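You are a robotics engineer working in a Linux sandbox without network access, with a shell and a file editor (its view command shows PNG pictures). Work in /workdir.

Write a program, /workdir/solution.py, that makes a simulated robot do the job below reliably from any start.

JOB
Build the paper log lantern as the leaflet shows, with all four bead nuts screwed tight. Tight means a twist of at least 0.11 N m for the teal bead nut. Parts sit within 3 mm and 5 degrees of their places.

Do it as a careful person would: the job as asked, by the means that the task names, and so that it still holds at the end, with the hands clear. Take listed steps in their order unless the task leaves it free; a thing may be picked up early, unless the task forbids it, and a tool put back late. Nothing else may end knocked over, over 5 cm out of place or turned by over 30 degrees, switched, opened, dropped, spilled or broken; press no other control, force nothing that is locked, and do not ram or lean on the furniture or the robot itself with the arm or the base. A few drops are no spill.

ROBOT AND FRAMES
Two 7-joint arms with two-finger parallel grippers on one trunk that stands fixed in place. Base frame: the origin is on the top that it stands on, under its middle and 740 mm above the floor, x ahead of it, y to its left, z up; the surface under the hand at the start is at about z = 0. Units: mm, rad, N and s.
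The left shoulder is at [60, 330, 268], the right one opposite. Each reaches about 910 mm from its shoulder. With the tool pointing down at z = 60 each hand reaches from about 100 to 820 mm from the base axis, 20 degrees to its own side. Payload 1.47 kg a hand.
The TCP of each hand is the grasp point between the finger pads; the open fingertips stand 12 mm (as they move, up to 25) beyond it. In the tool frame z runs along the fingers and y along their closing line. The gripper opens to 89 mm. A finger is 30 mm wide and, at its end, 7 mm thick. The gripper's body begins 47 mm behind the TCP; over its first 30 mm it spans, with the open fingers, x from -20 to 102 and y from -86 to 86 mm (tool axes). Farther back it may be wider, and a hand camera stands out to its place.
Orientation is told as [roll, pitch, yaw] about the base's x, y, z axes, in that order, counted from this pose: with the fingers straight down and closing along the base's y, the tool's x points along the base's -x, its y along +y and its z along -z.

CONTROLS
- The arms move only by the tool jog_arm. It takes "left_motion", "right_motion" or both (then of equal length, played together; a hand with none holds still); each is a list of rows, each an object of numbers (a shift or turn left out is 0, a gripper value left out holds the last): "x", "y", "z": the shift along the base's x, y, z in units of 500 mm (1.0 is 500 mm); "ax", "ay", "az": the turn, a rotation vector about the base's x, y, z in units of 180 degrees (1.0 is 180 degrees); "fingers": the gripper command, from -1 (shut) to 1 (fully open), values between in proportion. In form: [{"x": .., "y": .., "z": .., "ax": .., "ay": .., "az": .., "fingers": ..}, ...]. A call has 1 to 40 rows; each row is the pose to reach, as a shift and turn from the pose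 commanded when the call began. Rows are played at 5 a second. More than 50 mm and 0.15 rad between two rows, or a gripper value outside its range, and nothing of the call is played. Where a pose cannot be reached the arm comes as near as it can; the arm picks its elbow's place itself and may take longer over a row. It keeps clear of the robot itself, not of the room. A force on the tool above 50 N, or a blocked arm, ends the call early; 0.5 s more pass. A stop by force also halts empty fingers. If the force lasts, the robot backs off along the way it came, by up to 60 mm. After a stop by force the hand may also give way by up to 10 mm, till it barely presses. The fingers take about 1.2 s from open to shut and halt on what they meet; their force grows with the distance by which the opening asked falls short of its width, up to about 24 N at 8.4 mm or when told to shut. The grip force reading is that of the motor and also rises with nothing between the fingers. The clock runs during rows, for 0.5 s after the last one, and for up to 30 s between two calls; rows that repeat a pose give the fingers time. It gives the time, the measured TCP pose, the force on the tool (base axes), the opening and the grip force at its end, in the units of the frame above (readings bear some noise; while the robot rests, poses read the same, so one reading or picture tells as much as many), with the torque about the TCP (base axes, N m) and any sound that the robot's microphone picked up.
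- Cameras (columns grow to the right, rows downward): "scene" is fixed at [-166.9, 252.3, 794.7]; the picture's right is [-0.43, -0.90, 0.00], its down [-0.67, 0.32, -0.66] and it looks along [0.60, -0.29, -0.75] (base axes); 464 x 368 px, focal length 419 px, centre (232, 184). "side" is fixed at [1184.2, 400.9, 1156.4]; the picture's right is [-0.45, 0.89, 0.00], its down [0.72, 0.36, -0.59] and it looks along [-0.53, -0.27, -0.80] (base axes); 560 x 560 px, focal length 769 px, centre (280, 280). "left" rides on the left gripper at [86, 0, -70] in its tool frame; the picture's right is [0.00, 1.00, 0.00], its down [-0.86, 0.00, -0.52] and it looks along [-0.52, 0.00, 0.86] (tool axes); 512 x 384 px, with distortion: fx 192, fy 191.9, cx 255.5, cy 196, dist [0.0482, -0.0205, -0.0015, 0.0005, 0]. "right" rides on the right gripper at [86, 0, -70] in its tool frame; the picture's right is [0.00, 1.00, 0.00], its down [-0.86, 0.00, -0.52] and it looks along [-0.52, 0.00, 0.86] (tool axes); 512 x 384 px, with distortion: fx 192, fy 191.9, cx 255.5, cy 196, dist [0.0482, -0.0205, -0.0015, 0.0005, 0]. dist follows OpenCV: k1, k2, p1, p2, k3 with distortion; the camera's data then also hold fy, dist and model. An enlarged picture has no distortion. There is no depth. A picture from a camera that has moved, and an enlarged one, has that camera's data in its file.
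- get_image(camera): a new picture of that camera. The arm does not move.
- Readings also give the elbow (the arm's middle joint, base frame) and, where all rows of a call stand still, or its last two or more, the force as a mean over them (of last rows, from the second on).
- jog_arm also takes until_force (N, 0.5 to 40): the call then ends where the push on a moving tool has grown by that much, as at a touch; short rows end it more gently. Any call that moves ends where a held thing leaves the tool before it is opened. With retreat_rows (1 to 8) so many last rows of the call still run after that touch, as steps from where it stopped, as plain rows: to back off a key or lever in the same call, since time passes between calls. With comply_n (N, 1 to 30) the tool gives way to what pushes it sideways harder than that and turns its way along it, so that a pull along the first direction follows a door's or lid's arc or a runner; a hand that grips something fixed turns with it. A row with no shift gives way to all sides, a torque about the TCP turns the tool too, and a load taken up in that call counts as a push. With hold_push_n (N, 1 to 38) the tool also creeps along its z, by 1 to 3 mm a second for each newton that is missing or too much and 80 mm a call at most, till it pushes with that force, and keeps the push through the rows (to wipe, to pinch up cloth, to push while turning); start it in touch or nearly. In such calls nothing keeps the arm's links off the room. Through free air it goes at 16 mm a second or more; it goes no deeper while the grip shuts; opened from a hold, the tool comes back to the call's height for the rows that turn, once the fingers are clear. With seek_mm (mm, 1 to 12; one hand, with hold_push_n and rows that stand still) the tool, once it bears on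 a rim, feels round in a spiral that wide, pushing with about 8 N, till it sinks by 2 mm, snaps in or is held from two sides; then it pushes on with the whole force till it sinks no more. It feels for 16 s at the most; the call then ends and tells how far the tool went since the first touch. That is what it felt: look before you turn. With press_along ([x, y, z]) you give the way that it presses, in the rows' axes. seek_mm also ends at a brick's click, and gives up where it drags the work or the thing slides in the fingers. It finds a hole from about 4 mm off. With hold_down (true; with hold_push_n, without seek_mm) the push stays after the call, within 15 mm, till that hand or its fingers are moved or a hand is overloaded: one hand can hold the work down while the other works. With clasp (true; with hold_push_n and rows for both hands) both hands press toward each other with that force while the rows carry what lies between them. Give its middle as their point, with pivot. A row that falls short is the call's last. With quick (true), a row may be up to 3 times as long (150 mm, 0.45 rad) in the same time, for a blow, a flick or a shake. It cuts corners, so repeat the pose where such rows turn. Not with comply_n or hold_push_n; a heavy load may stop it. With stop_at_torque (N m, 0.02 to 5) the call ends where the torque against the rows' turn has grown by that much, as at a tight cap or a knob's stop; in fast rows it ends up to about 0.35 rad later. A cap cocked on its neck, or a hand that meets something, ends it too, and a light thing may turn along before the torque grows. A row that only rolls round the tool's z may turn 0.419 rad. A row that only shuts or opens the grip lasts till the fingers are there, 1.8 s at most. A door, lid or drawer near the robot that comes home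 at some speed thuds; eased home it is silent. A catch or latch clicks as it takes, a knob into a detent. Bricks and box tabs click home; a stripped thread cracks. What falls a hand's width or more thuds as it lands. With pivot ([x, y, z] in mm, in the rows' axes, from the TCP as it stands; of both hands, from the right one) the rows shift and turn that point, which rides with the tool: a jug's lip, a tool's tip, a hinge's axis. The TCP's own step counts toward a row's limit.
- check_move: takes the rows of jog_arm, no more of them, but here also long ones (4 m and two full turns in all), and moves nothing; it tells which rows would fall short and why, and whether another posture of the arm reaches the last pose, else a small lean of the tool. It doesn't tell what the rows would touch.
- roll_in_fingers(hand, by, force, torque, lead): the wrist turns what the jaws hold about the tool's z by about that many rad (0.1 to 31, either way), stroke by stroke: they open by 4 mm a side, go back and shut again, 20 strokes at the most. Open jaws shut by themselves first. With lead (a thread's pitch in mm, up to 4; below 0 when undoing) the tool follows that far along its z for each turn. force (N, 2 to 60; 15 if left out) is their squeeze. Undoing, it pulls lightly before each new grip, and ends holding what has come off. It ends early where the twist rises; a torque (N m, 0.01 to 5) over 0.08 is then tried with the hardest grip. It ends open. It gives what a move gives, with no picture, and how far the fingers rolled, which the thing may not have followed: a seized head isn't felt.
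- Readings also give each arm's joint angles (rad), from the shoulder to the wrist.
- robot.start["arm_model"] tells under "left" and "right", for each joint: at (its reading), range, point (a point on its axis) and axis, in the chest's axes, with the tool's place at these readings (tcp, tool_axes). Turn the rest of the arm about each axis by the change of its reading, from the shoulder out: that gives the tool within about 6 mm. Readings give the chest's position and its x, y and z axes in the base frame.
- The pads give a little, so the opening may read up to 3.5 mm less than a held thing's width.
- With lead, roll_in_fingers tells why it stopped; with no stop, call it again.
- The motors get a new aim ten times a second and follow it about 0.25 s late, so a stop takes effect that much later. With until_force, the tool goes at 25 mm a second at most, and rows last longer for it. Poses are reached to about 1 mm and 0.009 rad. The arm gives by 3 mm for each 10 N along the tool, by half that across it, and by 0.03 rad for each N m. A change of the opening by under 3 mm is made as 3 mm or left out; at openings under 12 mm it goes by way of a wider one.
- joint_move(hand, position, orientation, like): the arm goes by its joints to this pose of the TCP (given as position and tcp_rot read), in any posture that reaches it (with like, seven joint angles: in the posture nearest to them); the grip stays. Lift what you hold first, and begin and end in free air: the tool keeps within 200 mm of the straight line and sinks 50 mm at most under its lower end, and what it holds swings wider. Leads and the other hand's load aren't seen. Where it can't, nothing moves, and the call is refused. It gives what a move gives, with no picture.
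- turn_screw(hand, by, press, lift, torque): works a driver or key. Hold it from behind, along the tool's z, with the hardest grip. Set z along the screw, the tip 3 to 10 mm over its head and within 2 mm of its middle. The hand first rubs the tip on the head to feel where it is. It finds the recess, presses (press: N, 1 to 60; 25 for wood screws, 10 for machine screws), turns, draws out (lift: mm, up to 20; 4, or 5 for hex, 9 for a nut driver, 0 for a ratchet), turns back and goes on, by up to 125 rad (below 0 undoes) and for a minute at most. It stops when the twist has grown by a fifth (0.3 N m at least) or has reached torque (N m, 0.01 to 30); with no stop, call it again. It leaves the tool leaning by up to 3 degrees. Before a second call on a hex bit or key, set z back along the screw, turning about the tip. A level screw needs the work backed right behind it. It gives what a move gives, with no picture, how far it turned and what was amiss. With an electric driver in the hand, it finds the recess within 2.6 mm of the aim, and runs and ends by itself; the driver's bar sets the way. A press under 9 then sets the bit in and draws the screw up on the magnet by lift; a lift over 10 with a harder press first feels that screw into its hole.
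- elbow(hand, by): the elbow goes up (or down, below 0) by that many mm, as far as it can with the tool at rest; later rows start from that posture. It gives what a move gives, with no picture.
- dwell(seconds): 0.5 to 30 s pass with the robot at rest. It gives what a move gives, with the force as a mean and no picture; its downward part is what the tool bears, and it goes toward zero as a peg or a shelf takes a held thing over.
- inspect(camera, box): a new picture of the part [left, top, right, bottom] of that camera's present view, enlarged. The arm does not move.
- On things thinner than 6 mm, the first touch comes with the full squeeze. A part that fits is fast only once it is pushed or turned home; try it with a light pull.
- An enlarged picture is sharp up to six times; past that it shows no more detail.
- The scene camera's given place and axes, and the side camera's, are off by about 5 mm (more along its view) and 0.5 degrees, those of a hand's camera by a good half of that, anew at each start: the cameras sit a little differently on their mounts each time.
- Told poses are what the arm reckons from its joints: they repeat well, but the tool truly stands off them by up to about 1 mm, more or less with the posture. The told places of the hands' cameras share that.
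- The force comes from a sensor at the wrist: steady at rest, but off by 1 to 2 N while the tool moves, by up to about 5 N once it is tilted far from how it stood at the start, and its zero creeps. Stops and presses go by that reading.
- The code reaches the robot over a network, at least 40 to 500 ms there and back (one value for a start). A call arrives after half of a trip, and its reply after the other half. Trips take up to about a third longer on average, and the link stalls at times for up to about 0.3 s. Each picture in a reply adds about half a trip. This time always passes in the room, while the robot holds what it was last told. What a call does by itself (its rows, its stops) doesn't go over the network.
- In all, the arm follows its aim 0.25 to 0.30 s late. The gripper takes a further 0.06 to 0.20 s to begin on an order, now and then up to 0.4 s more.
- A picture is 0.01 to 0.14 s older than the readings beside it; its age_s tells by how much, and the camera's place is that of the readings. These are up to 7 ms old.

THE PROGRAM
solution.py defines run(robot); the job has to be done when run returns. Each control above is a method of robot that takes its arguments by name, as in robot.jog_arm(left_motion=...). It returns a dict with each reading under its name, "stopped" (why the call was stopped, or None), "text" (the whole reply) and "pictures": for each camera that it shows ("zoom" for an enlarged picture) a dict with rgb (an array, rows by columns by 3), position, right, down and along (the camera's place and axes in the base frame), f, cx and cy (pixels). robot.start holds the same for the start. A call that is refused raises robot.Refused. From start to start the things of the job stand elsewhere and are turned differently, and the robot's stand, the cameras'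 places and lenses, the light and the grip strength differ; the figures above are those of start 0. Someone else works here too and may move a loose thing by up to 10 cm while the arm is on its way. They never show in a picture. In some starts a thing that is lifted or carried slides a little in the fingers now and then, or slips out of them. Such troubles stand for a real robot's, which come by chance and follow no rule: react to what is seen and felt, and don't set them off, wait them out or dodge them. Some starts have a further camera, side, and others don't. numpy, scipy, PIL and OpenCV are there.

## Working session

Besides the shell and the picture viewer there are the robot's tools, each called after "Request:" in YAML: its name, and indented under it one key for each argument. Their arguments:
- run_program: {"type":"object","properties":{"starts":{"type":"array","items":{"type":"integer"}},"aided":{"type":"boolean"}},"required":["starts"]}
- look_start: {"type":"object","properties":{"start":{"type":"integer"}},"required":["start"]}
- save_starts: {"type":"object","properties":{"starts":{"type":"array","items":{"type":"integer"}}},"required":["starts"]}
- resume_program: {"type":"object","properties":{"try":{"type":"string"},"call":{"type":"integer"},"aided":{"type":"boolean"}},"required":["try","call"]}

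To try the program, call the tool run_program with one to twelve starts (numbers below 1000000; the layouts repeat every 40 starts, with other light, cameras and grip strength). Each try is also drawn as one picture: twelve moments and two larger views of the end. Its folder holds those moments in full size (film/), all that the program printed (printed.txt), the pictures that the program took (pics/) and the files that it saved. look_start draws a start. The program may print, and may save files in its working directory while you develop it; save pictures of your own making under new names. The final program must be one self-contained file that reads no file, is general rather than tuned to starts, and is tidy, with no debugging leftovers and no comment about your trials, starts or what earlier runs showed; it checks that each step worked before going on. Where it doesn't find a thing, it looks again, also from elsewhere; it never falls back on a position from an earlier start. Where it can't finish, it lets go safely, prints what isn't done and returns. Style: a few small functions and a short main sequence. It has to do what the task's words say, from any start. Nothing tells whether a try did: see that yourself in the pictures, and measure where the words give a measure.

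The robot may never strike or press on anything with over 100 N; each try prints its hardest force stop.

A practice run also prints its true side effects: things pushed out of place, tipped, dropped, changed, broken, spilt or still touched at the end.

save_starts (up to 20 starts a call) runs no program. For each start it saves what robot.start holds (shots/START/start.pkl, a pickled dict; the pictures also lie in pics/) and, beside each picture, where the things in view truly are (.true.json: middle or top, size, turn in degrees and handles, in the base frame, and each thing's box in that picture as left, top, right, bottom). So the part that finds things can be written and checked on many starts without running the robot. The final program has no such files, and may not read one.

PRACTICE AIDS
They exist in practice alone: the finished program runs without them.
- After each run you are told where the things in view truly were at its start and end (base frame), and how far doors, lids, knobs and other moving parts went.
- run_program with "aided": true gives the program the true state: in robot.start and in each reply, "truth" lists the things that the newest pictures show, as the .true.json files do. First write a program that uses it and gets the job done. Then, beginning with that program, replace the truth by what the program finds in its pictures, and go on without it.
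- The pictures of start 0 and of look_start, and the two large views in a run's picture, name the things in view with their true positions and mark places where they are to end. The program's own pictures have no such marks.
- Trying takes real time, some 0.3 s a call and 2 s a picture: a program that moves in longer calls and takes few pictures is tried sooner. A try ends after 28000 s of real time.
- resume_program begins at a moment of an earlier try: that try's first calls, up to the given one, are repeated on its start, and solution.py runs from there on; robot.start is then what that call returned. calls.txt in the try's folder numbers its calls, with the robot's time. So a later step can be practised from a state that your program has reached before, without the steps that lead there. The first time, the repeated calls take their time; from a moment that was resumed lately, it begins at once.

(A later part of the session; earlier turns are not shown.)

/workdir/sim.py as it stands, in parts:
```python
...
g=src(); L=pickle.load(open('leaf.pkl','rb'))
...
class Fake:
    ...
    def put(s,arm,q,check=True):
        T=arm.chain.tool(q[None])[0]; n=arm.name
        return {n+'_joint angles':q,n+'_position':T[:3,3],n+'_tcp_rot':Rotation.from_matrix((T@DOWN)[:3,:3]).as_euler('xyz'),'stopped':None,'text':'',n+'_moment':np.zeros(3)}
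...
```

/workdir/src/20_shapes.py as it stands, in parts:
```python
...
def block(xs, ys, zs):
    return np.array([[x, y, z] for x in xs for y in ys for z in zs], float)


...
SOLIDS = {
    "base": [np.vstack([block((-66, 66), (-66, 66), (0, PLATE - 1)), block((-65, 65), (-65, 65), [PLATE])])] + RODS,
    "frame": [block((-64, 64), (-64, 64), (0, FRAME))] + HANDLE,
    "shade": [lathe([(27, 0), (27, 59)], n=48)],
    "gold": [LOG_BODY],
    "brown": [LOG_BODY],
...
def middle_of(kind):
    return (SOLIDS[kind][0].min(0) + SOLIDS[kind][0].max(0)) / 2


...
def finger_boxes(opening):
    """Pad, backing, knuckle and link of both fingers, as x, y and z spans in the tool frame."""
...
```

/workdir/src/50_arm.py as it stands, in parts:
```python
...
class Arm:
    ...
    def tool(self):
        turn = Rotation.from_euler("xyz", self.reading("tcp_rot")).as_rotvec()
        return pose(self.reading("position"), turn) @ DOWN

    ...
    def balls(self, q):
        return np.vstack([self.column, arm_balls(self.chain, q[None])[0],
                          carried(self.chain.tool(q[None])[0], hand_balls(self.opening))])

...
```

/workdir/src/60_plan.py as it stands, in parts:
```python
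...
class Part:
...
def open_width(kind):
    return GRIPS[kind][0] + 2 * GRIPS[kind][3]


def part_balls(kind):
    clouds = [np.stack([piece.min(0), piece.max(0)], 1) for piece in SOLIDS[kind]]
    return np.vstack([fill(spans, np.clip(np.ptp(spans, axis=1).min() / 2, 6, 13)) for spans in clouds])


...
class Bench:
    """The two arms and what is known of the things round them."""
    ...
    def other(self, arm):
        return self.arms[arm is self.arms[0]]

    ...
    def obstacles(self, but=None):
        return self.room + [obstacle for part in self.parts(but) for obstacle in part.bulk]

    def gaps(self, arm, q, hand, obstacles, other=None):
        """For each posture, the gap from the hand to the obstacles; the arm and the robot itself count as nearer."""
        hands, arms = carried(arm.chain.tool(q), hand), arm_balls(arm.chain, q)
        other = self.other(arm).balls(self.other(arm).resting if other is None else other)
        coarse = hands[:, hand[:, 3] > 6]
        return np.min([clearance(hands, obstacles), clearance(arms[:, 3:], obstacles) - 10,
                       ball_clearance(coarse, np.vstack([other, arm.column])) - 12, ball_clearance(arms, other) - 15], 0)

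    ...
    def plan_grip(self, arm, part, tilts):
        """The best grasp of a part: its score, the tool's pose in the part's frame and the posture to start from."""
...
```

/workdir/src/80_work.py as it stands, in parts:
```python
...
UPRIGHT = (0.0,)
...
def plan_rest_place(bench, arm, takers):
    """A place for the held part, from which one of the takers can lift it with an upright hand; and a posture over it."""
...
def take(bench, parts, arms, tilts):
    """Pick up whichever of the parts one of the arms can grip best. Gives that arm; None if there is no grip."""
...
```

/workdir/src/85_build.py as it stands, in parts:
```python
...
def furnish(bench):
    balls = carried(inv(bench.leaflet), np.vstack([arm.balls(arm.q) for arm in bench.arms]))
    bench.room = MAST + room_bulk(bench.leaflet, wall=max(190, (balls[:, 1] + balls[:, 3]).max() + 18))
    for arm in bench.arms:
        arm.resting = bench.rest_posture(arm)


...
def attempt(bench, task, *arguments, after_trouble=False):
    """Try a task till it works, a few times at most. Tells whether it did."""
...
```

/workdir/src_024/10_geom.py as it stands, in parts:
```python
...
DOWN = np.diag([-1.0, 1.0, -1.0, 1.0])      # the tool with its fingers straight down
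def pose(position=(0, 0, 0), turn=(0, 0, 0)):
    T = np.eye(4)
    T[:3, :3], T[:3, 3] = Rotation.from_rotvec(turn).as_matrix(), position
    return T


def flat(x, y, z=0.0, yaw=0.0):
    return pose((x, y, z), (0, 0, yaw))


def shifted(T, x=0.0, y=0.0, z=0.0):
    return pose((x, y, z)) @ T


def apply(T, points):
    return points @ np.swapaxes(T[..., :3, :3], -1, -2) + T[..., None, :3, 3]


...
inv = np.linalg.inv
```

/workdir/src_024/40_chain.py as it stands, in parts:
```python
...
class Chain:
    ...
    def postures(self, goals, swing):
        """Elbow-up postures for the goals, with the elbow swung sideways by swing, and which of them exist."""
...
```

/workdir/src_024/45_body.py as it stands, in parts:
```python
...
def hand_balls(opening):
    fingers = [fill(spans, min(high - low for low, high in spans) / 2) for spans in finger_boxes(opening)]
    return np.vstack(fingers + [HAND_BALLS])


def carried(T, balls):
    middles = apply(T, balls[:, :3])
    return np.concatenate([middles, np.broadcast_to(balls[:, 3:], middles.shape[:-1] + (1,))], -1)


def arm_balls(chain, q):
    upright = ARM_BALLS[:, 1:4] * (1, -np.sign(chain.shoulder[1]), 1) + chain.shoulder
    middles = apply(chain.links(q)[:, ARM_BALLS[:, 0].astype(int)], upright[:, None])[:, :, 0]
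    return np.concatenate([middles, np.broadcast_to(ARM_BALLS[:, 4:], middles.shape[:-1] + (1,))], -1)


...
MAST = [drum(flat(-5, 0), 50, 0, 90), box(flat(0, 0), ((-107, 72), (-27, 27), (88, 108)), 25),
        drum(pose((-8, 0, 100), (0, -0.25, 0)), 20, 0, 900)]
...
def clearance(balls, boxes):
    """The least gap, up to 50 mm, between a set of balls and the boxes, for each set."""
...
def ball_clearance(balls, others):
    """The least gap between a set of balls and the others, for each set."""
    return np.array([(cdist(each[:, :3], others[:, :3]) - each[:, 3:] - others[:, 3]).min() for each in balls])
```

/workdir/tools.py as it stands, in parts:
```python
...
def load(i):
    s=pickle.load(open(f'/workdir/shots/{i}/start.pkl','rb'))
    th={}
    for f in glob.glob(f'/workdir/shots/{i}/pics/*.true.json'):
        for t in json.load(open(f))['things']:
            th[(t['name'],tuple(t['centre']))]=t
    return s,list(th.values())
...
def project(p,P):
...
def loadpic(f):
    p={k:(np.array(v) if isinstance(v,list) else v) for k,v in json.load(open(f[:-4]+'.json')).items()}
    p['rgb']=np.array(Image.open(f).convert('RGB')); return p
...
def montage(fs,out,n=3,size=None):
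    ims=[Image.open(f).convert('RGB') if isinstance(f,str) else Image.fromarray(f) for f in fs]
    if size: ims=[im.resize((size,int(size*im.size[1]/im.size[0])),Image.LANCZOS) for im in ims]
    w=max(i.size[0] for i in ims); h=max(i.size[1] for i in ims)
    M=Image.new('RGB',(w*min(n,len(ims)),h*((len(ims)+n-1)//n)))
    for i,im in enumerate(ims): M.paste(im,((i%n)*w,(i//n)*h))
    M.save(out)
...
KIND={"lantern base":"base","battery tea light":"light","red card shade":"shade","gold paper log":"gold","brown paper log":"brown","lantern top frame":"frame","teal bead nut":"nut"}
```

```bash
cd /workdir; for s in 1000 1003 1012 1015; do echo == $s; grep -v "^  \[" runs/025_start$s/trace.txt | uniq | cut -c1-150 | head -64; done
```

```text
== 1000
leaflet 7.3004631996154785
  #1 locate base share=0.65 at [434.3  98.   -0. ] yaw=-2.6 moved [ 0.32 -2.01 -0.  ] [ 0.  -0.  -2.6]
  #2 locate base share=0.63 at [436.   93.3  -0. ] yaw=-2.5 moved [ 1.93 -4.57 -0.  ] [-0.   0.   0.1]
  #3 locate base share=0.60 at [437.   98.3  -0. ] yaw=-2.7 moved [ 0.7   4.96 -0.  ] [ 0.  -0.  -0.1]
calibration left base 0.8503480278422274 [-0.8   3.72 -2.68] [ 0.15 -0.36 -0.18]
  #4 locate base share=0.63 at [440.1  94.4   0. ] yaw=-3.2 moved [ 4.39 -1.21  0.  ] [ 0.  -0.  -0.5]
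  #5 locate base share=0.65 at [433.4  94.4   0. ] yaw=-3.0 moved [-6.7  -0.35  0.  ] [-0.   0.   0.1]
  #6 locate base share=0.64 at [439.2  98.3  -0. ] yaw=-2.9 moved [ 5.59  4.16 -0.  ] [-0.  -0.   0.1]
calibration right base 0.8526682134570766 [ 2.38  0.37 -5.92] [ 0.09 -0.06 -0.15]
FETCH light right [690. -96.] 0.0 1
  #7 locate light share=0.99 at [690.8 -93.5  -0. ] yaw=0.0 moved [ 0.81 -0.51 -0.  ] [-0. -0.  0.]
TROUBLE there is no clear way for the arm
   TRUTH [('tea light', [691.0, -94.0, 168.0], -56.0, 0), ('paper log', [564.0, 28.0, 8.0], -86.0, 0), ('paper log', [629.0, 29.0, 8.0], -91.0, 0), ('
TROUBLE there is no clear way for the arm
   TRUTH [('tea light', [691.0, -94.0, 168.0], -56.0, 0), ('paper log', [564.0, 28.0, 8.0], -86.0, 0), ('paper log', [629.0, 29.0, 8.0], -91.0, 0), ('
TROUBLE there is no clear way for the arm
   TRUTH [('tea light', [691.0, -94.0, 168.0], -56.0, 0), ('paper log', [564.0, 28.0, 8.0], -86.0, 0), ('paper log', [629.0, 29.0, 8.0], -91.0, 0), ('
TROUBLE there is no clear way for the arm
   TRUTH [('tea light', [691.0, -94.0, 168.0], -56.0, 0), ('paper log', [564.0, 28.0, 8.0], -86.0, 0), ('paper log', [629.0, 29.0, 8.0], -91.0, 0), ('
TROUBLE there is no clear way for the arm
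   TRUTH [('tea light', [691.0, -94.0, 168.0], -56.0, 0), ('paper log', [564.0, 28.0, 8.0], -86.0, 0), ('paper log', [629.0, 29.0, 8.0], -91.0, 0), ('
TROUBLE there is no clear way for the arm
   TRUTH [('tea light', [691.0, -94.0, 168.0], -56.0, 0), ('paper log', [564.0, 28.0, 8.0], -86.0, 0), ('paper log', [629.0, 29.0, 8.0], -91.0, 0), ('
TROUBLE there is no clear way for the arm
   TRUTH [('tea light', [691.0, -94.0, 168.0], -56.0, 0), ('paper log', [564.0, 28.0, 8.0], -86.0, 0), ('paper log', [629.0, 29.0, 8.0], -91.0, 0), ('
TROUBLE there is no clear way for the arm
FETCH shade right [ 374. -104.] 0.0 1
  #8 locate shade share=1.00 at [ 376.4 -110.4    0. ] yaw=-0.0 moved [-0.56 -0.37  0.  ] [-0. -0. -0.]
NOTE shade [90]
FETCH gold right [566.  28.] 0.0 1
  #9 locate gold share=1.00 at [564.3  28.   -0. ] yaw=93.6 moved [-0.04  1.66 -0.  ] [-0.   0.   3.6]
TROUBLE there is no clear way for the arm
   TRUTH [('tern base', [436.0, 95.0, 48.0], -93.0, 0), ('tea light', [694.0, -95.0, 18.0], -55.0, 0), ('ard shade', [359.0, -170.0, 27.0], -150.0, 90
TROUBLE there is no clear way for the arm
   TRUTH [('tern base', [436.0, 95.0, 48.0], -93.0, 0), ('tea light', [694.0, -95.0, 18.0], -55.0, 0), ('ard shade', [359.0, -170.0, 27.0], -150.0, 90
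TROUBLE there is no clear way for the arm
   TRUTH [('tern base', [436.0, 95.0, 48.0], -93.0, 0), ('tea light', [694.0, -95.0, 18.0], -55.0, 0), ('ard shade', [359.0, -170.0, 27.0], -150.0, 90
TROUBLE there is no clear way for the arm
   TRUTH [('tern base', [436.0, 95.0, 48.0], -93.0, 0), ('tea light', [694.0, -95.0, 18.0], -55.0, 0), ('ard shade', [359.0, -170.0, 27.0], -150.0, 90
TROUBLE there is no clear way for the arm
   TRUTH [('tern base', [436.0, 95.0, 48.0], -93.0, 0), ('tea light', [694.0, -95.0, 18.0], -55.0, 0), ('ard shade', [359.0, -170.0, 27.0], -150.0, 90
TROUBLE there is no clear way for the arm
   TRUTH [('tern base', [436.0, 95.0, 48.0], -93.0, 0), ('tea light', [694.0, -95.0, 18.0], -55.0, 0), ('ard shade', [359.0, -170.0, 27.0], -150.0, 90
TROUBLE there is no clear way for the arm
   TRUTH [('tern base', [436.0, 95.0, 48.0], -93.0, 0), ('tea light', [694.0, -95.0, 18.0], -55.0, 0), ('ard shade', [359.0, -170.0, 27.0], -150.0, 90
TROUBLE there is no clear way for the arm
FETCH gold right [630.  30.] 0.0 1
  #10 locate gold share=1.00 at [629.5  29.6  -0. ] yaw=88.4 moved [-0.45  0.52 -0.  ] [ 0.   0.  -1.6]
NOTE gold [0]
FETCH nut right [633. -75.] 0.0 1
  #11 locate nut share=0.92 at [632.2 -75.4   0. ] yaw=0.0 moved [-0.82 -0.39  0.  ] [-0. -0.  0.]
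NOTE nut [180]
FETCH nut right [378. 200.] 0.0 1
  #12 locate nut share=0.85 at [376.6 205.    0. ] yaw=0.0 moved [-1.35 -1.    0.  ] [-0. -0.  0.]
NOTE nut [158]
FETCH light right [696. -93.] 0.0 1
  #13 locate light share=0.96 at [694.9 -94.2  -0. ] yaw=-0.0 moved [-1.1  -1.17 -0.  ] [-0.  0. -0.]
  #14 locate base share=0.91 at [436.6  95.7  -0. ] yaw=-3.0 moved [-0.24 -0.05 -0.  ] [0. 0. 0.]
  #15 held light share=0.91 at [437.2  96.5 159.3] yaw=-93.1 moved [-0.27  0.2  -0.05] [ 0. -0.  0.]
   slid 0.91 0.94 [-0.8  0.3 -0.7]
   seat light 0.05
  #16 locate base share=0.95 at [436.6  95.6  -0. ] yaw=-3.0 moved [-0.02 -0.09 -0.  ] [-0.  0.  0.]
  #17 locate light share=0.76 at [436.3  94.9  14. ] yaw=-3.0 moved [-0.24 -0.73  0.  ] [ 0.  0. -0.]
   CONFIRM light 0 0.76 0.8
== 1003
leaflet 7.126889109611511
  #1 locate base share=0.78 at [448.8  24.9   0. ] yaw=-0.7 moved [ 5.51 -6.15  0.  ] [-0.  -0.  -0.7]
  #2 locate base share=0.78 at [453.7  29.8   0. ] yaw=-0.7 moved [4.83 4.95 0.  ] [ 0. -0. -0.]
  #3 locate base share=0.88 at [446.2  28.5   0. ] yaw=-0.6 moved [-7.48 -1.35  0.  ] [-0.  0.  0.]
calibration left base 0.8348837209302326 [3.   0.02 1.29] [-0.22  0.15 -0.02]
  #4 locate base share=0.81 at [449.9  27.9   0. ] yaw=-0.0 moved [-0.24 -0.5   0.  ] [-0.  -0.   0.6]
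  #5 locate base share=0.81 at [451.2  26.9   0. ] yaw=-0.1 moved [ 1.29 -0.96  0.  ] [ 0.   0.  -0.1]
  #6 locate base share=0.81 at [449.8  27.    0. ] yaw=-0.0 moved [-1.36  0.12  0.  ] [ 0.  -0.   0.1]
calibration right base 0.8549883990719258 [-1.7   0.36  0.71] [0.09 0.23 0.23]
FETCH light right [319.33950689  11.0106215 ] 0.0 1
  #7 locate light share=0.96 at [325.2   7.5  -0. ] yaw=0.0 moved [-0.1  -0.53 -0.  ] [-0.  0.  0.]
NOTE light [90]
FETCH shade left [223.33950689 -78.9893785 ] 0.0 1
  #8 locate shade share=1.00 at [223.3 -77.3   0. ] yaw=-0.0 moved [-0.02  1.67  0.  ] [-0. -0. -0.]
NOTE shade [90]
FETCH gold left [599.33950689  43.0106215 ] 0.0 1
  #9 locate gold share=1.00 at [604.8  39.6  -0. ] yaw=129.2 moved [-0.    0.66 -0.  ] [0.  0.  1.7]
NOTE gold [45]
FETCH gold left [713.33950689 217.0106215 ] 0.0 1
  #10 locate gold share=0.97 at [710.6 216.2   0. ] yaw=0.3 moved [-2.75 -0.8   0.  ] [-0.   0.   0.3]
NOTE gold [0]
FETCH nut left [133.33950689 -66.9893785 ] 0.0 1
  #11 locate nut share=0.85 at [134.1 -65.7   0. ] yaw=0.0 moved [0.79 1.24 0.  ] [ 0. -0.  0.]
NOTE nut [180]
FETCH nut left [298.33950689 -63.9893785 ] 0.0 1
  #12 locate nut share=0.88 at [298.4 -63.8  -0. ] yaw=-0.0 moved [ 0.09  0.18 -0.  ] [-0.  0. -0.]
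NOTE nut [90]
  #13 locate base share=0.83 at [450.4  28.4  -0. ] yaw=-0.6 moved [-0.08  1.15 -0.  ] [ 0.   0.  -0.4]
  #14 locate light share=0.38 at [450.2  28.6  14. ] yaw=-0.6 moved [-0.23  0.18  0.  ] [-0.  0.  0.]
   CONFIRM light 0 0.38 0.3
FETCH light left [139.33950689  19.0106215 ] 0.0 1
  #15 locate light share=0.16 at [146.7  22.9   0. ] yaw=0.0 moved [4.33 0.84 0.  ] [-0.  0.  0.]
  #16 locate light share=0.20 at [134.1  18.   -0. ] yaw=-0.0 moved [-8.27 -4.04 -0.  ] [-0.  0. -0.]
  #17 locate light share=0.15 at [136.2  30.9  -0. ] yaw=2.6 moved [-6.11  8.85 -0.  ] [-0.  -0.   2.6]
  #18 locate light share=0.24 at [143.   31.6  -0. ] yaw=34.2 moved [ 5.36  7.93 -0.  ] [-0.   0.   4.2]
  #19 locate light share=0.28 at [134.7  32.5   0. ] yaw=46.3 moved [ 5.28 11.9   0.  ] [  0.    0.  -13.7]
  #20 locate light share=0.25 at [133.2  28.1   0. ] yaw=87.9 moved [6.11 9.17 0.  ] [ 0.   0.  -2.1]
  #21 locate light share=0.79 at [143.3  17.2   0. ] yaw=115.7 moved [-4.68  1.55  0.  ] [-0.   0.  -4.3]
  #22 locate light share=0.17 at [151.9  13.4   0. ] yaw=131.2 moved [-12.57   2.66   0.  ] [  0.   -0.  -18.8]
  #23 locate light share=0.19 at [137.7  32.8   0. ] yaw=-162.6 moved [  4.64 -10.82   0.  ] [ 0.   0.  17.4]
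  #24 locate light share=0.15 at [138.2  30.4  -0. ] yaw=-167.2 moved [-0.57 -9.35 -0.  ] [  0.   -0.  -17.2]
  #25 locate light share=0.16 at [134.2  29.    0. ] yaw=-122.6 moved [ -2.02 -10.53   0.  ] [ 0.  -0.  -2.6]
  #26 locate light share=0.16 at [143.6  31.6   0. ] yaw=-108.3 moved [-9.61  1.21  0.  ] [  0.   -0.  -18.3]
  #27 locate light share=0.44 at [143.7  17.2   0. ] yaw=-65.5 moved [ 4.81 -1.2   0.  ] [ 0.  -0.  -5.5]
  #28 locate light share=0.10 at [132.4  25.5   0. ] yaw=-40.0 moved [-10.36  -1.99   0.  ] [ -0.  -0. -10.]
  #29 locate light share=0.17 at [141.   11.4  -0. ] yaw=9.3 moved [ -1.34 -10.65  -0.  ] [-0.  -0.   9.3]
  #30 locate light share=0.29 at [142.2  27.1  -0. ] yaw=39.1 moved [ 2.41  4.51 -0.  ] [0.  0.  9.1]
  #31 locate light share=0.30 at [138.2  31.9   0. ] yaw=45.1 moved [6.51 8.51 0.  ] [ -0.    0.  -14.9]
  #32 locate light share=0.25 at [138.7  31.9  -0. ] yaw=101.8 moved [ 9.86  3.68 -0.  ] [-0.   0.  11.8]
  #33 locate light share=0.26 at [139.1  31.4  -0. ] yaw=104.0 moved [ 9.72 -1.93 -0.  ] [ -0.   0. -16.]
  #34 locate light share=0.35 at [147.9  19.2  -0. ] yaw=139.3 moved [-6.28 -0.33 -0.  ] [ -0.   -0.  -10.7]
  #35 locate light share=0.12 at [138.6  31.5  -0. ] yaw=-177.0 moved [ 3.73 -9.46 -0.  ] [-0.  0.  3.]
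  #36 locate light share=0.13 at [134.2  27.6   0. ] yaw=-165.3 moved [ 4.28 -8.9   0.  ] [  0.    0.  -15.3]
  #37 locate light share=0.20 at [134.7  29.9   0. ] yaw=-135.7 moved [ -3.04 -10.55   0.  ] [ -0.    0.  -15.7]
  #38 locate light share=0.17 at [140.   31.6  -0. ] yaw=-91.5 moved [-9.61 -2.3  -0.  ] [ 0.   0.  -1.5]
  #39 locate light share=0.17 at [131.4  22.4  -0. ] yaw=-69.3 moved [-5.86 -9.3  -0.  ] [ 0.   0.  -9.3]
  #40 locate light share=0.10 at [138.3  15.    0. ] yaw=-29.7 moved [ 0.02 -8.03  0.  ] [0.  0.  0.3]
TROUBLE the tea light lies otherwise than it seemed
   TRUTH [('tea light', [151.0, 21.0, 19.0], -64.0, 90), ('ard shade', [225.0, 19.0, 27.0], 151.0, 90), ('paper log', [550.0, 291.0, 9.0], 150.0, 45),
FETCH light left [-192.66049311  139.0106215 ] 0.0 1
TROUBLE there is no clear way for the arm
   TRUTH [('tea light', [151.0, 21.0, 19.0], -64.0, 90), ('ard shade', [225.0, 19.0, 27.0], 151.0, 90), ('paper log', [550.0, 291.0, 9.0], 150.0, 45),
FETCH light left [-192.66049311  139.0106215 ] 0.0 1
TROUBLE there is no clear way for the arm
== 1012
leaflet 8.189984560012817
  #1 locate base share=0.71 at [408.7 151.1   0. ] yaw=50.3 moved [1.63 2.94 0.  ] [-0.  -0.  -2.2]
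  #2 locate base share=0.65 at [407.  153.2   0. ] yaw=50.2 moved [0.59 2.63 0.  ] [ 0. -0. -0.]
  #3 locate base share=0.70 at [407.1 150.6   0. ] yaw=50.3 moved [-2.01 -1.75  0.  ] [-0.  0.  0.]
calibration left base 0.8852838933951332 [ 0.43 -1.05  1.23] [0.24 0.13 0.07]
  #4 locate base share=0.66 at [403.5 156.    0. ] yaw=50.6 moved [0.71 5.64 0.  ] [ 0.  -0.   0.3]
  #5 locate base share=0.62 at [408.9 153.4   0. ] yaw=50.5 moved [ 1.45 -5.77  0.  ] [-0.   0.  -0.1]
  #6 locate base share=0.67 at [402.8 152.8   0. ] yaw=50.3 moved [-4.35  4.3   0.  ] [ 0.  -0.  -0.1]
calibration right base 0.8863109048723898 [-1.97  0.6   3.32] [ 0.21 -0.2  -0.05]
FETCH light right [306.  -4.] 0.0 1
  #7 locate light share=0.04 at [314.8  -7.6   0. ] yaw=-0.0 moved [ 8.78 -3.56  0.  ] [ 0.  0. -0.]
  #8 locate light share=0.05 at [315.4  -4.7  -0. ] yaw=0.0 moved [ 9.37 -0.67 -0.  ] [-0. -0.  0.]
  #9 locate light share=0.07 at [314.8   7.1   0. ] yaw=2.4 moved [ 8.76 11.13  0.  ] [-0.   0.   2.4]
  #10 locate light share=0.11 at [315.6   4.4   0. ] yaw=40.3 moved [12.56  2.49  0.  ] [ 0.   0.  10.3]
  #11 locate light share=0.07 at [313.4   3.2   0. ] yaw=69.6 moved [ 9.91 -2.81  0.  ] [0.  0.  9.6]
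  #12 locate light share=0.03 at [315.6   6.3   0. ] yaw=92.3 moved [10.28 -9.57  0.  ] [0.  0.  2.3]
  #13 locate light share=0.05 at [313.9   3.2  -0. ] yaw=135.3 moved [  2.27 -10.48  -0.  ] [ 0.  -0.  15.3]
  #14 locate light share=0.00 at [310.7   6.    0. ] yaw=164.9 moved [  0.96 -10.99   0.  ] [ 0.   0.  14.9]
  #15 locate light share=0.07 at [316.    8.3   0. ] yaw=170.7 moved [-10.04 -12.3    0.  ] [ 0.  -0.  -9.3]
  #16 locate light share=0.00 at [308.   6.   0.] yaw=-154.0 moved [-6.73 -7.66  0.  ] [ 0.  0. -4.]
  #17 locate light share=0.12 at [297.3   6.7   0. ] yaw=-108.7 moved [ -4.93 -12.93   0.  ] [-0.  -0.  11.3]
  #18 locate light share=0.02 at [310.1   5.9   0. ] yaw=-90.9 moved [-9.9   4.14  0.  ] [ 0.  -0.  -0.9]
  #19 locate light share=0.04 at [314.2   4.1   0. ] yaw=-46.0 moved [-2.93 11.18  0.  ] [-0.  0. 14.]
  #20 locate light share=0.11 at [316.4   7.5   0. ] yaw=-15.5 moved [ 3.24 15.18  0.  ] [-0.  -0.  14.5]
  #21 locate light share=0.05 at [314.  -12.3  -0. ] yaw=-4.4 moved [ 8.   -8.35 -0.  ] [-0.  -0.  -4.4]
  #22 locate light share=0.08 at [316.7   1.   -0. ] yaw=20.3 moved [11.77 -1.04 -0.  ] [-0.   0.  -9.7]
  #23 locate light share=0.12 at [317.3   8.2   0. ] yaw=68.0 moved [16.24 -3.69  0.  ] [-0. -0.  8.]
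  #24 locate light share=0.07 at [316.   3.   0.] yaw=103.3 moved [ 7.   -9.97  0.  ] [ 0.   0.  13.3]
  #25 locate light share=0.06 at [313.9   3.7  -0. ] yaw=135.8 moved [  2.75 -10.67  -0.  ] [-0.   0.  15.8]
  #26 locate light share=0.05 at [302.9   8.6   0. ] yaw=141.2 moved [ 9.   -9.32  0.  ] [ 0.   0.  -8.8]
  #27 locate light share=0.21 at [316.2   7.1   0. ] yaw=163.4 moved [-10.22 -11.13   0.  ] [  0.    0.  -16.6]
  #28 locate light share=0.12 at [314.9   5.8   0. ] yaw=-140.2 moved [-12.59  -4.     0.  ] [-0.  -0.   9.8]
  #29 locate light share=0.00 at [304.7   5.3   0. ] yaw=-134.9 moved [-7.42 -5.82  0.  ] [  0.    0.  -14.9]
  #30 locate light share=0.07 at [315.6   2.5   0. ] yaw=-81.7 moved [-6.47  9.62  0.  ] [-0.   0.   8.3]
  #31 locate light share=0.05 at [314.1   3.9  -0. ] yaw=-56.7 moved [-2.8  10.93 -0.  ] [0.  0.  3.3]
  #32 locate light share=0.06 at [314.7   7.2   0. ] yaw=-48.3 moved [ 1.99 14.04  0.  ] [ -0.    0.  -18.3]
TROUBLE the tea light is not where it was seen
   TRUTH [('tern base', [407.0, 153.0, 48.0], -40.0, 0), ('tea light', [376.0, 6.0, 18.0], 2.0, 0), ('paper log', [252.0, 110.0, 8.0], -96.0, 0), ('pa
FETCH light right [306.  -4.] 0.0 1
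  #33 locate light share=0.98 at [375.4   7.8  -0. ] yaw=0.0 moved [ 0.4  -0.24 -0.  ] [-0. -0.  0.]
NOTE light [90]
FETCH shade right [ 550. -156.] 0.0 1
  #34 locate shade share=1.00 at [ 551.6 -158.    -0. ] yaw=-0.0 moved [ 1.59  0.98 -0.  ] [ 0.  0. -0.]
NOTE shade [90]
FETCH gold right [552. 107.] 0.0 1
  #35 locate gold share=0.99 at [552.7 105.6  -0. ] yaw=118.4 moved [-1.55  0.13 -0.  ] [-0.   0.  -1.6]
NOTE gold [90]
FETCH gold right [ 694. -204.] 0.0 1
  #36 locate gold share=0.80 at [ 694.3 -204.1   -0. ] yaw=48.2 moved [ 0.15 -0.23 -0.  ] [-0.  -0.   3.2]
NOTE gold [0]
FETCH nut right [507.   2.] 0.0 1
  #37 locate nut share=0.83 at [510.1   1.8  -0. ] yaw=0.0 moved [ 0.1  -0.22 -0.  ] [-0. -0.  0.]
NOTE nut [180]
FETCH nut right [555. -49.] 0.0 1
  #38 locate nut share=0.85 at [557.9 -48.2   0. ] yaw=-0.0 moved [2.94 0.82 0.  ] [-0.  0. -0.]
NOTE nut []
FETCH light right [327.  20.] 0.0 1
  #39 locate light share=0.24 at [326.5  13.6  -0. ] yaw=0.0 moved [-0.52 -3.36 -0.  ] [0. 0. 0.]
  #40 locate light share=0.24 at [327.1  14.2   0. ] yaw=0.0 moved [ 0.15 -2.81  0.  ] [ 0. -0.  0.]
  #41 locate light share=0.13 at [317.8  12.2   0. ] yaw=4.2 moved [-9.18 -4.84  0.  ] [ 0.  -0.   4.2]
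  #42 locate light share=0.68 at [331.1  16.3   0. ] yaw=55.6 moved [ 3.24 -2.67  0.  ] [-0.  -0.  25.6]
  #43 locate light share=0.97 at [330.8  15.4   0. ] yaw=58.6 moved [ 0.53 -4.1   0.  ] [-0.  -0.  -1.4]
  #44 locate light share=0.35 at [329.6  12.7   0. ] yaw=70.0 moved [-4.3  -2.61  0.  ] [ -0.   0. -20.]
  #45 locate light share=0.29 at [332.6  12.3   0. ] yaw=126.2 moved [-6.89 -2.48  0.  ] [0.  0.  6.2]
== 1015
leaflet 7.313884615898132
  #1 locate base share=0.75 at [411.4  91.8   0. ] yaw=22.3 moved [-0.97  4.54  0.  ] [-0.  -0.  -0.2]
  #2 locate base share=0.79 at [416.1  93.9   0. ] yaw=22.2 moved [5.16 0.16 0.  ] [ 0.   0.  -0.1]
  #3 locate base share=0.77 at [410.8  94.4   0. ] yaw=22.2 moved [-4.71  2.44  0.  ] [-0.   0.   0.1]
calibration left base 0.8617886178861789 [1.8  1.66 2.48] [ 0.24  0.06 -0.06]
  #4 locate base share=0.60 at [416.7  95.3  -0. ] yaw=21.9 moved [ 3.75  0.38 -0.  ] [-0.  -0.  -0.4]
  #5 locate base share=0.61 at [411.9  91.5  -0. ] yaw=21.6 moved [-5.89 -1.74 -0.  ] [-0.   0.  -0.3]
  #6 locate base share=0.66 at [414.2  97.3  -0. ] yaw=21.9 moved [ 4.31  4.49 -0.  ] [-0.  -0.   0.3]
calibration right base 0.8702201622247973 [-0.82  0.02 -5.76] [0.15 0.21 0.17]
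FETCH shade right [598. -92.] 0.0 1
  #7 locate shade share=1.00 at [597.4 -89.5  -0. ] yaw=0.0 moved [-0.64 -0.46 -0.  ] [-0. -0.  0.]
TROUBLE there is no clear way for the arm
   TRUTH [('tea light', [767.0, -127.0, 18.0], -86.0, 0), ('ard shade', [598.0, -90.0, 180.0], 114.0, 0), ('paper log', [654.0, 63.0, 8.0], 112.0, 0),
TROUBLE there is no clear way for the arm
   TRUTH [('tea light', [767.0, -127.0, 18.0], -86.0, 0), ('ard shade', [597.0, -90.0, 180.0], 114.0, 0), ('paper log', [654.0, 63.0, 8.0], 112.0, 0),
TROUBLE there is no clear way for the arm
   TRUTH [('tea light', [767.0, -127.0, 18.0], -86.0, 0), ('ard shade', [597.0, -90.0, 180.0], 114.0, 0), ('paper log', [654.0, 63.0, 8.0], 112.0, 0),
TROUBLE there is no clear way for the arm
   TRUTH [('tea light', [767.0, -127.0, 18.0], -86.0, 0), ('ard shade', [597.0, -90.0, 180.0], 114.0, 0), ('paper log', [654.0, 63.0, 8.0], 112.0, 0),
TROUBLE there is no clear way for the arm
   TRUTH [('tea light', [767.0, -127.0, 18.0], -86.0, 0), ('ard shade', [597.0, -90.0, 180.0], 114.0, 0), ('paper log', [654.0, 63.0, 8.0], 112.0, 0),
TROUBLE there is no clear way for the arm
   TRUTH [('tea light', [767.0, -127.0, 18.0], -86.0, 0), ('ard shade', [597.0, -90.0, 180.0], 114.0, 0), ('paper log', [654.0, 63.0, 8.0], 112.0, 0),
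TROUBLE there is no clear way for the arm
   TRUTH [('tea light', [767.0, -127.0, 18.0], -86.0, 0), ('ard shade', [597.0, -90.0, 180.0], 114.0, 0), ('paper log', [654.0, 63.0, 8.0], 112.0, 0),
TROUBLE there is no clear way for the arm
FETCH gold right [558. 104.] 0.0 1
  #8 locate gold share=0.44 at [559.9  89.3  -0. ] yaw=101.1 moved [ 6.35 -0.54 -0.  ] [-0.  -0.  -3.9]
  #9 locate gold share=0.48 at [558.8  89.8   0. ] yaw=103.6 moved [7.12 0.4  0.  ] [ 0.   0.  -1.4]
TROUBLE the gold log is not where it was seen
   TRUTH [('tern base', [413.0, 94.0, 48.0], -158.0, 0), ('ard shade', [561.0, 83.0, 76.0], 159.0, 0), ('paper log', [554.0, 108.0, 8.0], -76.0, 0), (
TROUBLE there is no clear way for the arm
   TRUTH [('tern base', [413.0, 94.0, 48.0], -158.0, 0), ('ard shade', [561.0, 83.0, 169.0], 159.0, 0), ('paper log', [554.0, 108.0, 8.0], -76.0, 0), 
TROUBLE there is no clear way for the arm
   TRUTH [('tern base', [413.0, 94.0, 48.0], -158.0, 0), ('ard shade', [561.0, 83.0, 169.0], 159.0, 0), ('paper log', [554.0, 108.0, 8.0], -76.0, 0), 
TROUBLE there is no clear way for the arm
   TRUTH [('tern base', [413.0, 94.0, 48.0], -158.0, 0), ('ard shade', [561.0, 83.0, 169.0], 159.0, 0), ('paper log', [554.0, 108.0, 8.0], -76.0, 0), 
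TROUBLE there is no clear way for the arm
   TRUTH [('tern base', [413.0, 94.0, 48.0], -158.0, 0), ('ard shade', [561.0, 83.0, 169.0], 159.0, 0), ('paper log', [554.0, 108.0, 8.0], -76.0, 0), 
TROUBLE there is no clear way for the arm
   TRUTH [('tern base', [413.0, 94.0, 48.0], -158.0, 0), ('ard shade', [561.0, 83.0, 169.0], 159.0, 0), ('paper log', [554.0, 108.0, 8.0], -76.0, 0), 
TROUBLE there is no clear way for the arm
   TRUTH [('tern base', [413.0, 94.0, 48.0], -158.0, 0), ('ard shade', [561.0, 83.0, 169.0], 159.0, 0), ('paper log', [554.0, 108.0, 8.0], -76.0, 0), 
TROUBLE there is no clear way for the arm
FETCH gold right [561.  83.] 0.0 1
TROUBLE the gold log is out of this hand's reach
   TRUTH [('tern base', [413.0, 94.0, 48.0], -158.0, 0), ('ard shade', [561.0, 83.0, 156.0], 159.0, 0), ('paper log', [554.0, 108.0, 8.0], -76.0, 0), 
TROUBLE there is no clear way for the arm
   TRUTH [('tern base', [413.0, 94.0, 48.0], -158.0, 0), ('ard shade', [561.0, 83.0, 156.0], 159.0, 0), ('paper log', [554.0, 108.0, 8.0], -76.0, 0), 
TROUBLE there is no clear way for the arm
   TRUTH [('tern base', [413.0, 94.0, 48.0], -158.0, 0), ('ard shade', [561.0, 83.0, 156.0], 159.0, 0), ('paper log', [554.0, 108.0, 8.0], -76.0, 0), 
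TROUBLE there is no clear way for the arm
   TRUTH [('tern base', [413.0, 94.0, 48.0], -158.0, 0), ('ard shade', [561.0, 83.0, 156.0], 159.0, 0), ('paper log', [554.0, 108.0, 8.0], -76.0, 0), 
TROUBLE there is no clear way for the arm
   TRUTH [('tern base', [413.0, 94.0, 48.0], -158.0, 0), ('ard shade', [561.0, 83.0, 156.0], 159.0, 0), ('paper log', [554.0, 108.0, 8.0], -76.0, 0), 
TROUBLE there is no clear way for the arm
   TRUTH [('tern base', [413.0, 94.0, 48.0], -158.0, 0), ('ard shade', [561.0, 83.0, 156.0], 159.0, 0), ('paper log', [554.0, 108.0, 8.0], -76.0, 0), 
TROUBLE there is no clear way for the arm
   TRUTH [('tern base', [413.0, 94.0, 48.0], -158.0, 0), ('ard shade', [561.0, 83.0, 156.0], 159.0, 0), ('paper log', [554.0, 108.0, 8.0], -76.0, 0), 
TROUBLE there is no clear way for the arm
FETCH nut right [122. 108.] 0.0 1
  #10 locate nut share=0.22 at [130.  123.4   0. ] yaw=0.0 moved [-7.02  3.42  0.  ] [-0. -0.  0.]
  #11 locate nut share=0.17 at [129.9 123.3   0. ] yaw=0.0 moved [-7.11  3.3   0.  ] [-0. -0.  0.]
  #12 locate nut share=0.42 at [135.1 122.6   0. ] yaw=-11.4 moved [-1.93  2.57  0.  ] [ -0.    0.  -11.4]
```

```bash
cd /workdir; cat > t14.py <<'E'
from sim import *
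np.set_printoptions(precision=2,suppress=True,linewidth=200)
i=15
s,th=load(i); f=Fake(s); b=f.b=Bench(f); b.leaflet=L[i]
for t in th:
    p=Part(KIND[t['name']],flat(*t['centre'][:2],0,np.radians(t['yaw']))); b.loose.append(p); p.trust=1
furnish(b)
for a in b.arms: b.readings.update(f.put(a,a.q)); a.aim=a.tool
g['missing']=lambda b:[]
attempt(b,withdraw); attempt(b,prepare)
kind='shade'
arm=take(b,[p for p in b.loose if p.kind==kind],b.arms,UPRIGHT)
G = inv(arm.held.T); axis=G[:3,1]; a=1.2
if (pose(turn=axis * a) @ G)[2, 0] < -0.1: a = -a
back = pose(turn=axis * a)
pts = np.vstack(SOLIDS[kind] + [apply(G, block(*s)) for s in finger_boxes(open_width(kind))])
arm.held.T = inv(shifted(back @ G, *-apply(back, middle_of(kind)[None])[0, :2], 10 - apply(back, pts)[:, 2].min()))
part,q=plan_rest_place(b,arm,[arm]); print(arm.q,q,part.T[:3,3],arm.chain.tool(q[None])[0])
hand=np.vstack([hand_balls(arm.opening), carried(arm.held.T, part_balls(kind))])
way=np.linspace(arm.q,q,16)
print(b.gaps(arm,way,hand,b.obstacles(),b.other(arm).q)); print(b.gaps(arm,way,hand_balls(54),b.obstacles(),b.other(arm).q))
print(arm.chain.tool(way)[:,:3,3].round().T)
print(arm.chain.limits.T)
E
python t14.py; grep -B3 -m1 "refused" runs/025_start1012/trace.txt | cut -c1-260; grep -B8 -m1 "refused" runs/025_start1012/calls.txt | cut -c1-300;  grep -n "TROUBLE\|FETCH\|NOTE\|CONFIRM" runs/025_start1012/trace.txt | uniq | tail -32 | cut -c1-120
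```

```text
[ 0.42  0.42 -0.    1.57  0.    1.15  0.  ] [ 0.72  0.61  0.07  2.86 -0.72 -1.41 -0.26] [200. 212.   0.] [[  0.     1.     0.   200.  ]
 [  0.36  -0.     0.93  53.28]
 [  0.93  -0.    -0.36 107.56]
 [  0.     0.     0.     1.  ]]
[ 40.    40.    40.    40.    40.    18.76   1.32 -12.57 -22.4  -27.58 -27.52 -23.97 -14.75 -11.38  11.27  38.81]
[ 40.    40.    40.    40.    40.    40.    23.7   10.75  -8.7  -10.2  -21.62 -23.97  -7.74  23.71  40.    38.81]
[[597. 606. 609. 607. 599. 584. 563. 535. 501. 463. 419. 374. 327. 281. 238. 200.]
 [-90. -79. -65. -49. -32. -13.   7.  26.  44.  59.  70.  77.  79.  76.  67.  53.]
 [200. 170. 143. 118.  96.  76.  59.  45.  36.  30.  29.  34.  44.  60.  82. 108.]]
[[-3.05 -2.02 -3.05 -0.05 -3.05 -1.66 -3.05]
 [ 3.05  2.06  3.05  3.16  3.05  3.11  3.05]]
   CONFIRM gold 0 0.93 0.1
FETCH gold right [237. 279.] 0.0 1
  [538.6] r jog_arm 2 rows to [0. 0. 0.] f=None  ->  p=[405.7, 153.4, 189.8] r=[0.0, -0.005, -0.693] F=[0.3, -0.2, -0.2] M=[0.03, 0.04, -0.01] w=28.9/0.0 
TROUBLE joint_move was refused: it found no way there; nothing moved
152:FETCH nut right [555. -49.] 0.0 1
168:NOTE nut []
169:FETCH light right [327.  20.] 0.0 1
200:TROUBLE the tea light lies otherwise than it seemed
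203:FETCH light right [330.81933759  15.40773876] 1.57 8
243:FETCH light right [302.  -5.] 0.0 1
268:   CONFIRM light 0 0.91 0.1
270:FETCH shade right [ 591. -142.] 0.0 1
288:TROUBLE the shade lies otherwise than it seemed
291:FETCH shade right [ 593.04192076 -141.6577126 ] 1.57 8
306:FETCH shade right [ 602. -155.] 0.0 1
332:   CONFIRM shade 0 1.0 0.5
333:FETCH gold right [252. 270.] 0.0 1
339:TROUBLE the gold log is not where it was seen
342:FETCH gold right [ 728.04192076 -180.6577126 ] 0.0 1
369:   CONFIRM gold 0 0.93 0.1
370:FETCH gold right [237. 279.] 0.0 1
372:TROUBLE joint_move was refused: it found no way there; nothing moved
374:FETCH gold right [237. 279.] 0.0 1
376:TROUBLE joint_move was refused: it found no way there; nothing moved
378:FETCH gold right [237. 279.] 0.0 1
380:TROUBLE joint_move was refused: it found no way there; nothing moved
382:FETCH gold right [237. 279.] 0.0 1
384:TROUBLE joint_move was refused: it found no way there; nothing moved
386:FETCH gold right [237. 279.] 0.0 1
388:TROUBLE joint_move was refused: it found no way there; nothing moved
390:FETCH gold right [237. 279.] 0.0 1
392:TROUBLE joint_move was refused: it found no way there; nothing moved
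394:FETCH gold right [237. 279.] 0.0 1
396:TROUBLE joint_move was refused: it found no way there; nothing moved
398:FETCH gold right [237. 279.] 0.0 1
400:TROUBLE joint_move was refused: it found no way there; nothing moved
```

```bash
cd /workdir; tail -3 runs/025_start1012/calls.txt | cut -c1-400; grep -n " l joint_move" runs/025_start1012/trace.txt | tail -1 | cut -c1-200; cat > t15.py <<'E'
from sim import *
np.set_printoptions(precision=2,suppress=True,linewidth=200)
i=12
s,th=load(i); f=Fake(s); b=f.b=Bench(f); b.leaflet=L[i]
for t in th:
    p=Part(KIND[t['name']],flat(*t['centre'][:2],0,np.radians(t['yaw']))); b.loose.append(p); p.trust=1
furnish(b)
for a in b.arms: b.readings.update(f.put(a,a.resting)); a.aim=a.tool
print([a.tool[:3,3].round() for a in b.arms], b.arms[0].q)
arm=b.arms[1]
q=arm.chain.postures((flat(405.7,153.4,189.8,-0.693)@DOWN)[None],0.)[0][0]; b.readings.update(f.put(arm,q))
p=Part('gold',flat(237,279,0,np.radians(-121)))
sc,G,q1=b.plan_grip(arm,p,UPRIGHT); print(sc,q,q1,arm.chain.tool(q1[None])[0])
way=np.linspace(q,q1,8); hand=hand_balls(28)
hands, arms = carried(arm.chain.tool(way), hand), arm_balls(arm.chain, way)
other=b.arms[0].balls(b.arms[0].q)
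print(ball_clearance(hands,other),ball_clearance(arms,other),clearance(arms[:,3:],MAST),clearance(hands,MAST))
E
python t15.py
```

```text
288 551.2 s jog_arm
289 551.6 s get_image
290 554.4 s joint_move
17:  [59.2] l joint_move   ->  p=[-98.7, 673.4, 420.7] r=[0.003, 0.004, -1.143] F=[-0.2, -0.1, -0.1] M=[-0.01, -0.02, 0.01] w=88.8/0.2 
[array([-98., 675., 420.]), array([ 320., -330.,  420.])] [-2.   -0.28 -0.    1.78 -0.    1.65  0.  ]
10.280220020068262 [ 0.95  0.45  0.    1.55  0.    1.14 -1.5 ] [ 1.29  0.61 -0.    1.34  0.    1.19  0.26] [[  0.52   0.86  -0.   237.  ]
 [  0.86  -0.52  -0.   279.  ]
 [  0.    -0.    -1.   176.5 ]
 [  0.     0.     0.     1.  ]]
[170.93 147.53 130.12 117.9  109.37  80.84  49.21  18.32] [224.78 197.61 170.05 142.15 114.01  85.71  57.46  27.46] [50. 50. 50. 50. 50. 50. 50. 50.] [50. 50. 50. 50. 50. 50. 50. 50.]
```

```bash
cd /workdir; sed -n 333,339p runs/025_start1012/trace.txt | cut -c1-170; grep -n "TROUBLE\|FETCH\|share=0.[789]\|share=1" runs/025_start1000/trace.txt | tail -22 | cut -c1-130; ls runs/025_start1000/pics/*.png | tail -12; grep -n "get_image" runs/025_start1003/calls.txt | sed -n 14,40p | tr '\n' ';'; ls runs/025_start1003/pics/*.png | sed 's/.*\///' | tr '\n' ' '
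```

```text
FETCH gold right [252. 270.] 0.0 1
  [490.4] r jog_arm 2 rows to [0. 0. 0.] f=None  ->  p=[406.2, 154.3, 190.3] r=[-0.002, -0.002, 2.189] F=[0.4, -0.1, 0.0] M=[0.02, 0.06, -0.01] w=27.5/0.0 
  [493.3] r joint_move   ->  p=[252.0, 270.5, 176.7] r=[0.003, -0.004, -2.096] F=[0.5, -0.1, -0.2] M=[0.03, 0.08, -0.02] w=27.5/0.0 
  [495.9] r jog_arm 4 rows to [-15.   9. -80.] f=None  ->  p=[236.9, 279.6, 96.1] r=[0.004, -0.003, -2.098] F=[0.4, 0.0, -0.1] M=[0.0, 0.05, -0.01] w=27.5/0.0 
  #116 locate gold share=0.34 at [242.8 285.7  -0. ] yaw=57.0 moved [ 8.67 -1.66 -0.  ] [-0. -0. -3.]
  #117 locate gold share=0.62 at [238.6 277.1  -0. ] yaw=58.9 moved [-0.81 -2.32 -0.  ] [-0.  -0.  -1.1]
TROUBLE the gold log is not where it was seen
191:FETCH shade right [ 364.40024431 -167.0437995 ] 1.57 8
195:  #32 locate shade share=1.00 at [ 364.8 -166.9    0. ] yaw=29.4 moved [ 0.43 -0.06  0.  ] [ 0.  -0.   0.1]
206:FETCH shade right [291. 145.] 0.0 1
210:TROUBLE the shade is gone from its place
217:  #33 locate base share=0.82 at [436.1  95.6  -0. ] yaw=87.4 moved [-0.05  0.5  -0.  ] [-0.   0.   0.3]
223:FETCH shade right [294. 124.] 0.0 1
226:TROUBLE the shade is gone from its place
234:  #35 locate base share=0.79 at [436.   95.5  -0. ] yaw=87.4 moved [-0.04  0.06 -0.  ] [0. 0. 0.]
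240:FETCH shade right [294. 124.] 0.0 1
243:TROUBLE the shade is gone from its place
250:  #37 locate base share=0.82 at [436.1  95.8  -0. ] yaw=87.4 moved [ 0.28 -0.06 -0.  ] [-0.  0.  0.]
256:FETCH shade right [294. 128.] 0.0 1
259:TROUBLE the shade is gone from its place
266:  #39 locate base share=0.82 at [436.2  95.7  -0. ] yaw=87.3 moved [-0.14 -0.15 -0.  ] [-0.  0. -0.]
272:FETCH shade right [294. 128.] 0.0 1
275:TROUBLE the shade is gone from its place
282:  #41 locate base share=0.83 at [435.8  95.9  -0. ] yaw=87.4 moved [ 0.22  0.46 -0.  ] [-0.  0.  0.]
291:FETCH shade left [290. 128.] 0.0 1
294:TROUBLE the shade is gone from its place
298:  #43 locate base share=0.78 at [435.9  96.   -0. ] yaw=87.2 moved [ 0.1 -0.1 -0. ] [ 0.  -0.  -0.1]
304:FETCH shade right [294. 124.] 0.0 1
307:TROUBLE the shade is gone from its place
runs/025_start1000/pics/312_side.png
runs/025_start1000/pics/316_left.png
runs/025_start1000/pics/320_left.png
runs/025_start1000/pics/321_left.png
runs/025_start1000/pics/325_zoom.png
runs/025_start1000/pics/326_zoom.png
runs/025_start1000/pics/330_scene.png
runs/025_start1000/pics/331_right.png
runs/025_start1000/pics/332_left.png
runs/025_start1000/pics/333_side.png
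runs/025_start1000/pics/336_right.png
runs/025_start1000/pics/337_right.png
70:70 179.5 s get_image;83:83 208.5 s get_image;86:86 212.5 s get_image;101:101 244.8 s get_image;104:104 249.9 s get_image;117:117 283.0 s get_image;120:120 287.5 s get_image;138:138 322.0 s get_image;148:148 337.3 s get_image;149:149 340.5 s get_image;150:150 343.7 s get_image;151:151 346.9 s get_image;155:155 357.1 s get_image;157:157 365.4 s get_image;162:162 379.3 s get_image;164:164 386.9 s get_image;171:171 405.1 s get_image;173:173 414.7 s get_image;176:176 421.4 s get_image;179:179 430.6 s get_image;182:182 435.1 s get_image;184:184 437.4 s get_image;186:186 439.6 s get_image;188:188 441.8 s get_image;190:190 444.0 s get_image;192:192 446.2 s get_image;194:194 448.3 s get_image;000_left.png 000_right.png 000_scene.png 000_side.png 001_scene.png 002_right.png 003_left.png 004_side.png 011_scene.png 012_right.png 013_left.png 015_side.png 020_left.png 023_zoom.png 025_zoom.png 028_zoom.png 035_zoom.png 037_zoom.png 040_zoom.png 044_right.png 046_zoom.png 062_right.png 069_left.png 072_zoom.png 086_left.png 090_left.png 092_zoom.png 106_left.png 109_left.png 111_zoom.png 127_left.png 130_left.png 132_zoom.png 145_left.png 149_left.png 151_zoom.png 169_left.png 174_zoom.png 175_zoom.png 180_scene.png 181_right.png 182_left.png 183_side.png 188_left.png 190_left.png 196_right.png 198_right.png 206_left.png 208_left.png 212_left.png 214_zoom.png 215_left.png 218_left.png 220_left.png 222_left.png 224_left.png 227_left.png 229_left.png 231_left.png 
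```

```bash
cd /workdir; cat > t16.py <<'E'
from tools import *
def mark(f,P):
    p=loadpic(f); im=p['rgb'].copy(); uv=project(p,np.array(P,float))
    if np.isfinite(uv).all(): cv2.circle(im,tuple(int(v) for v in uv),22,(255,0,255),1)
    return im
ims=[mark('runs/025_start1000/pics/337_right.png',(294,124,30)),cv2.imread(glob.glob('runs/025_start1012/fits/117*jpg')[0])[...,::-1].copy()]
ims+=[mark('runs/025_start1003/pics/'+f,(-192,139,15)) for f in ('182_left.png','183_side.png','206_left.png','208_left.png')]
montage(ims,'pics/m.png',3,512)
E
python t16.py
```

```text
(no output)
```

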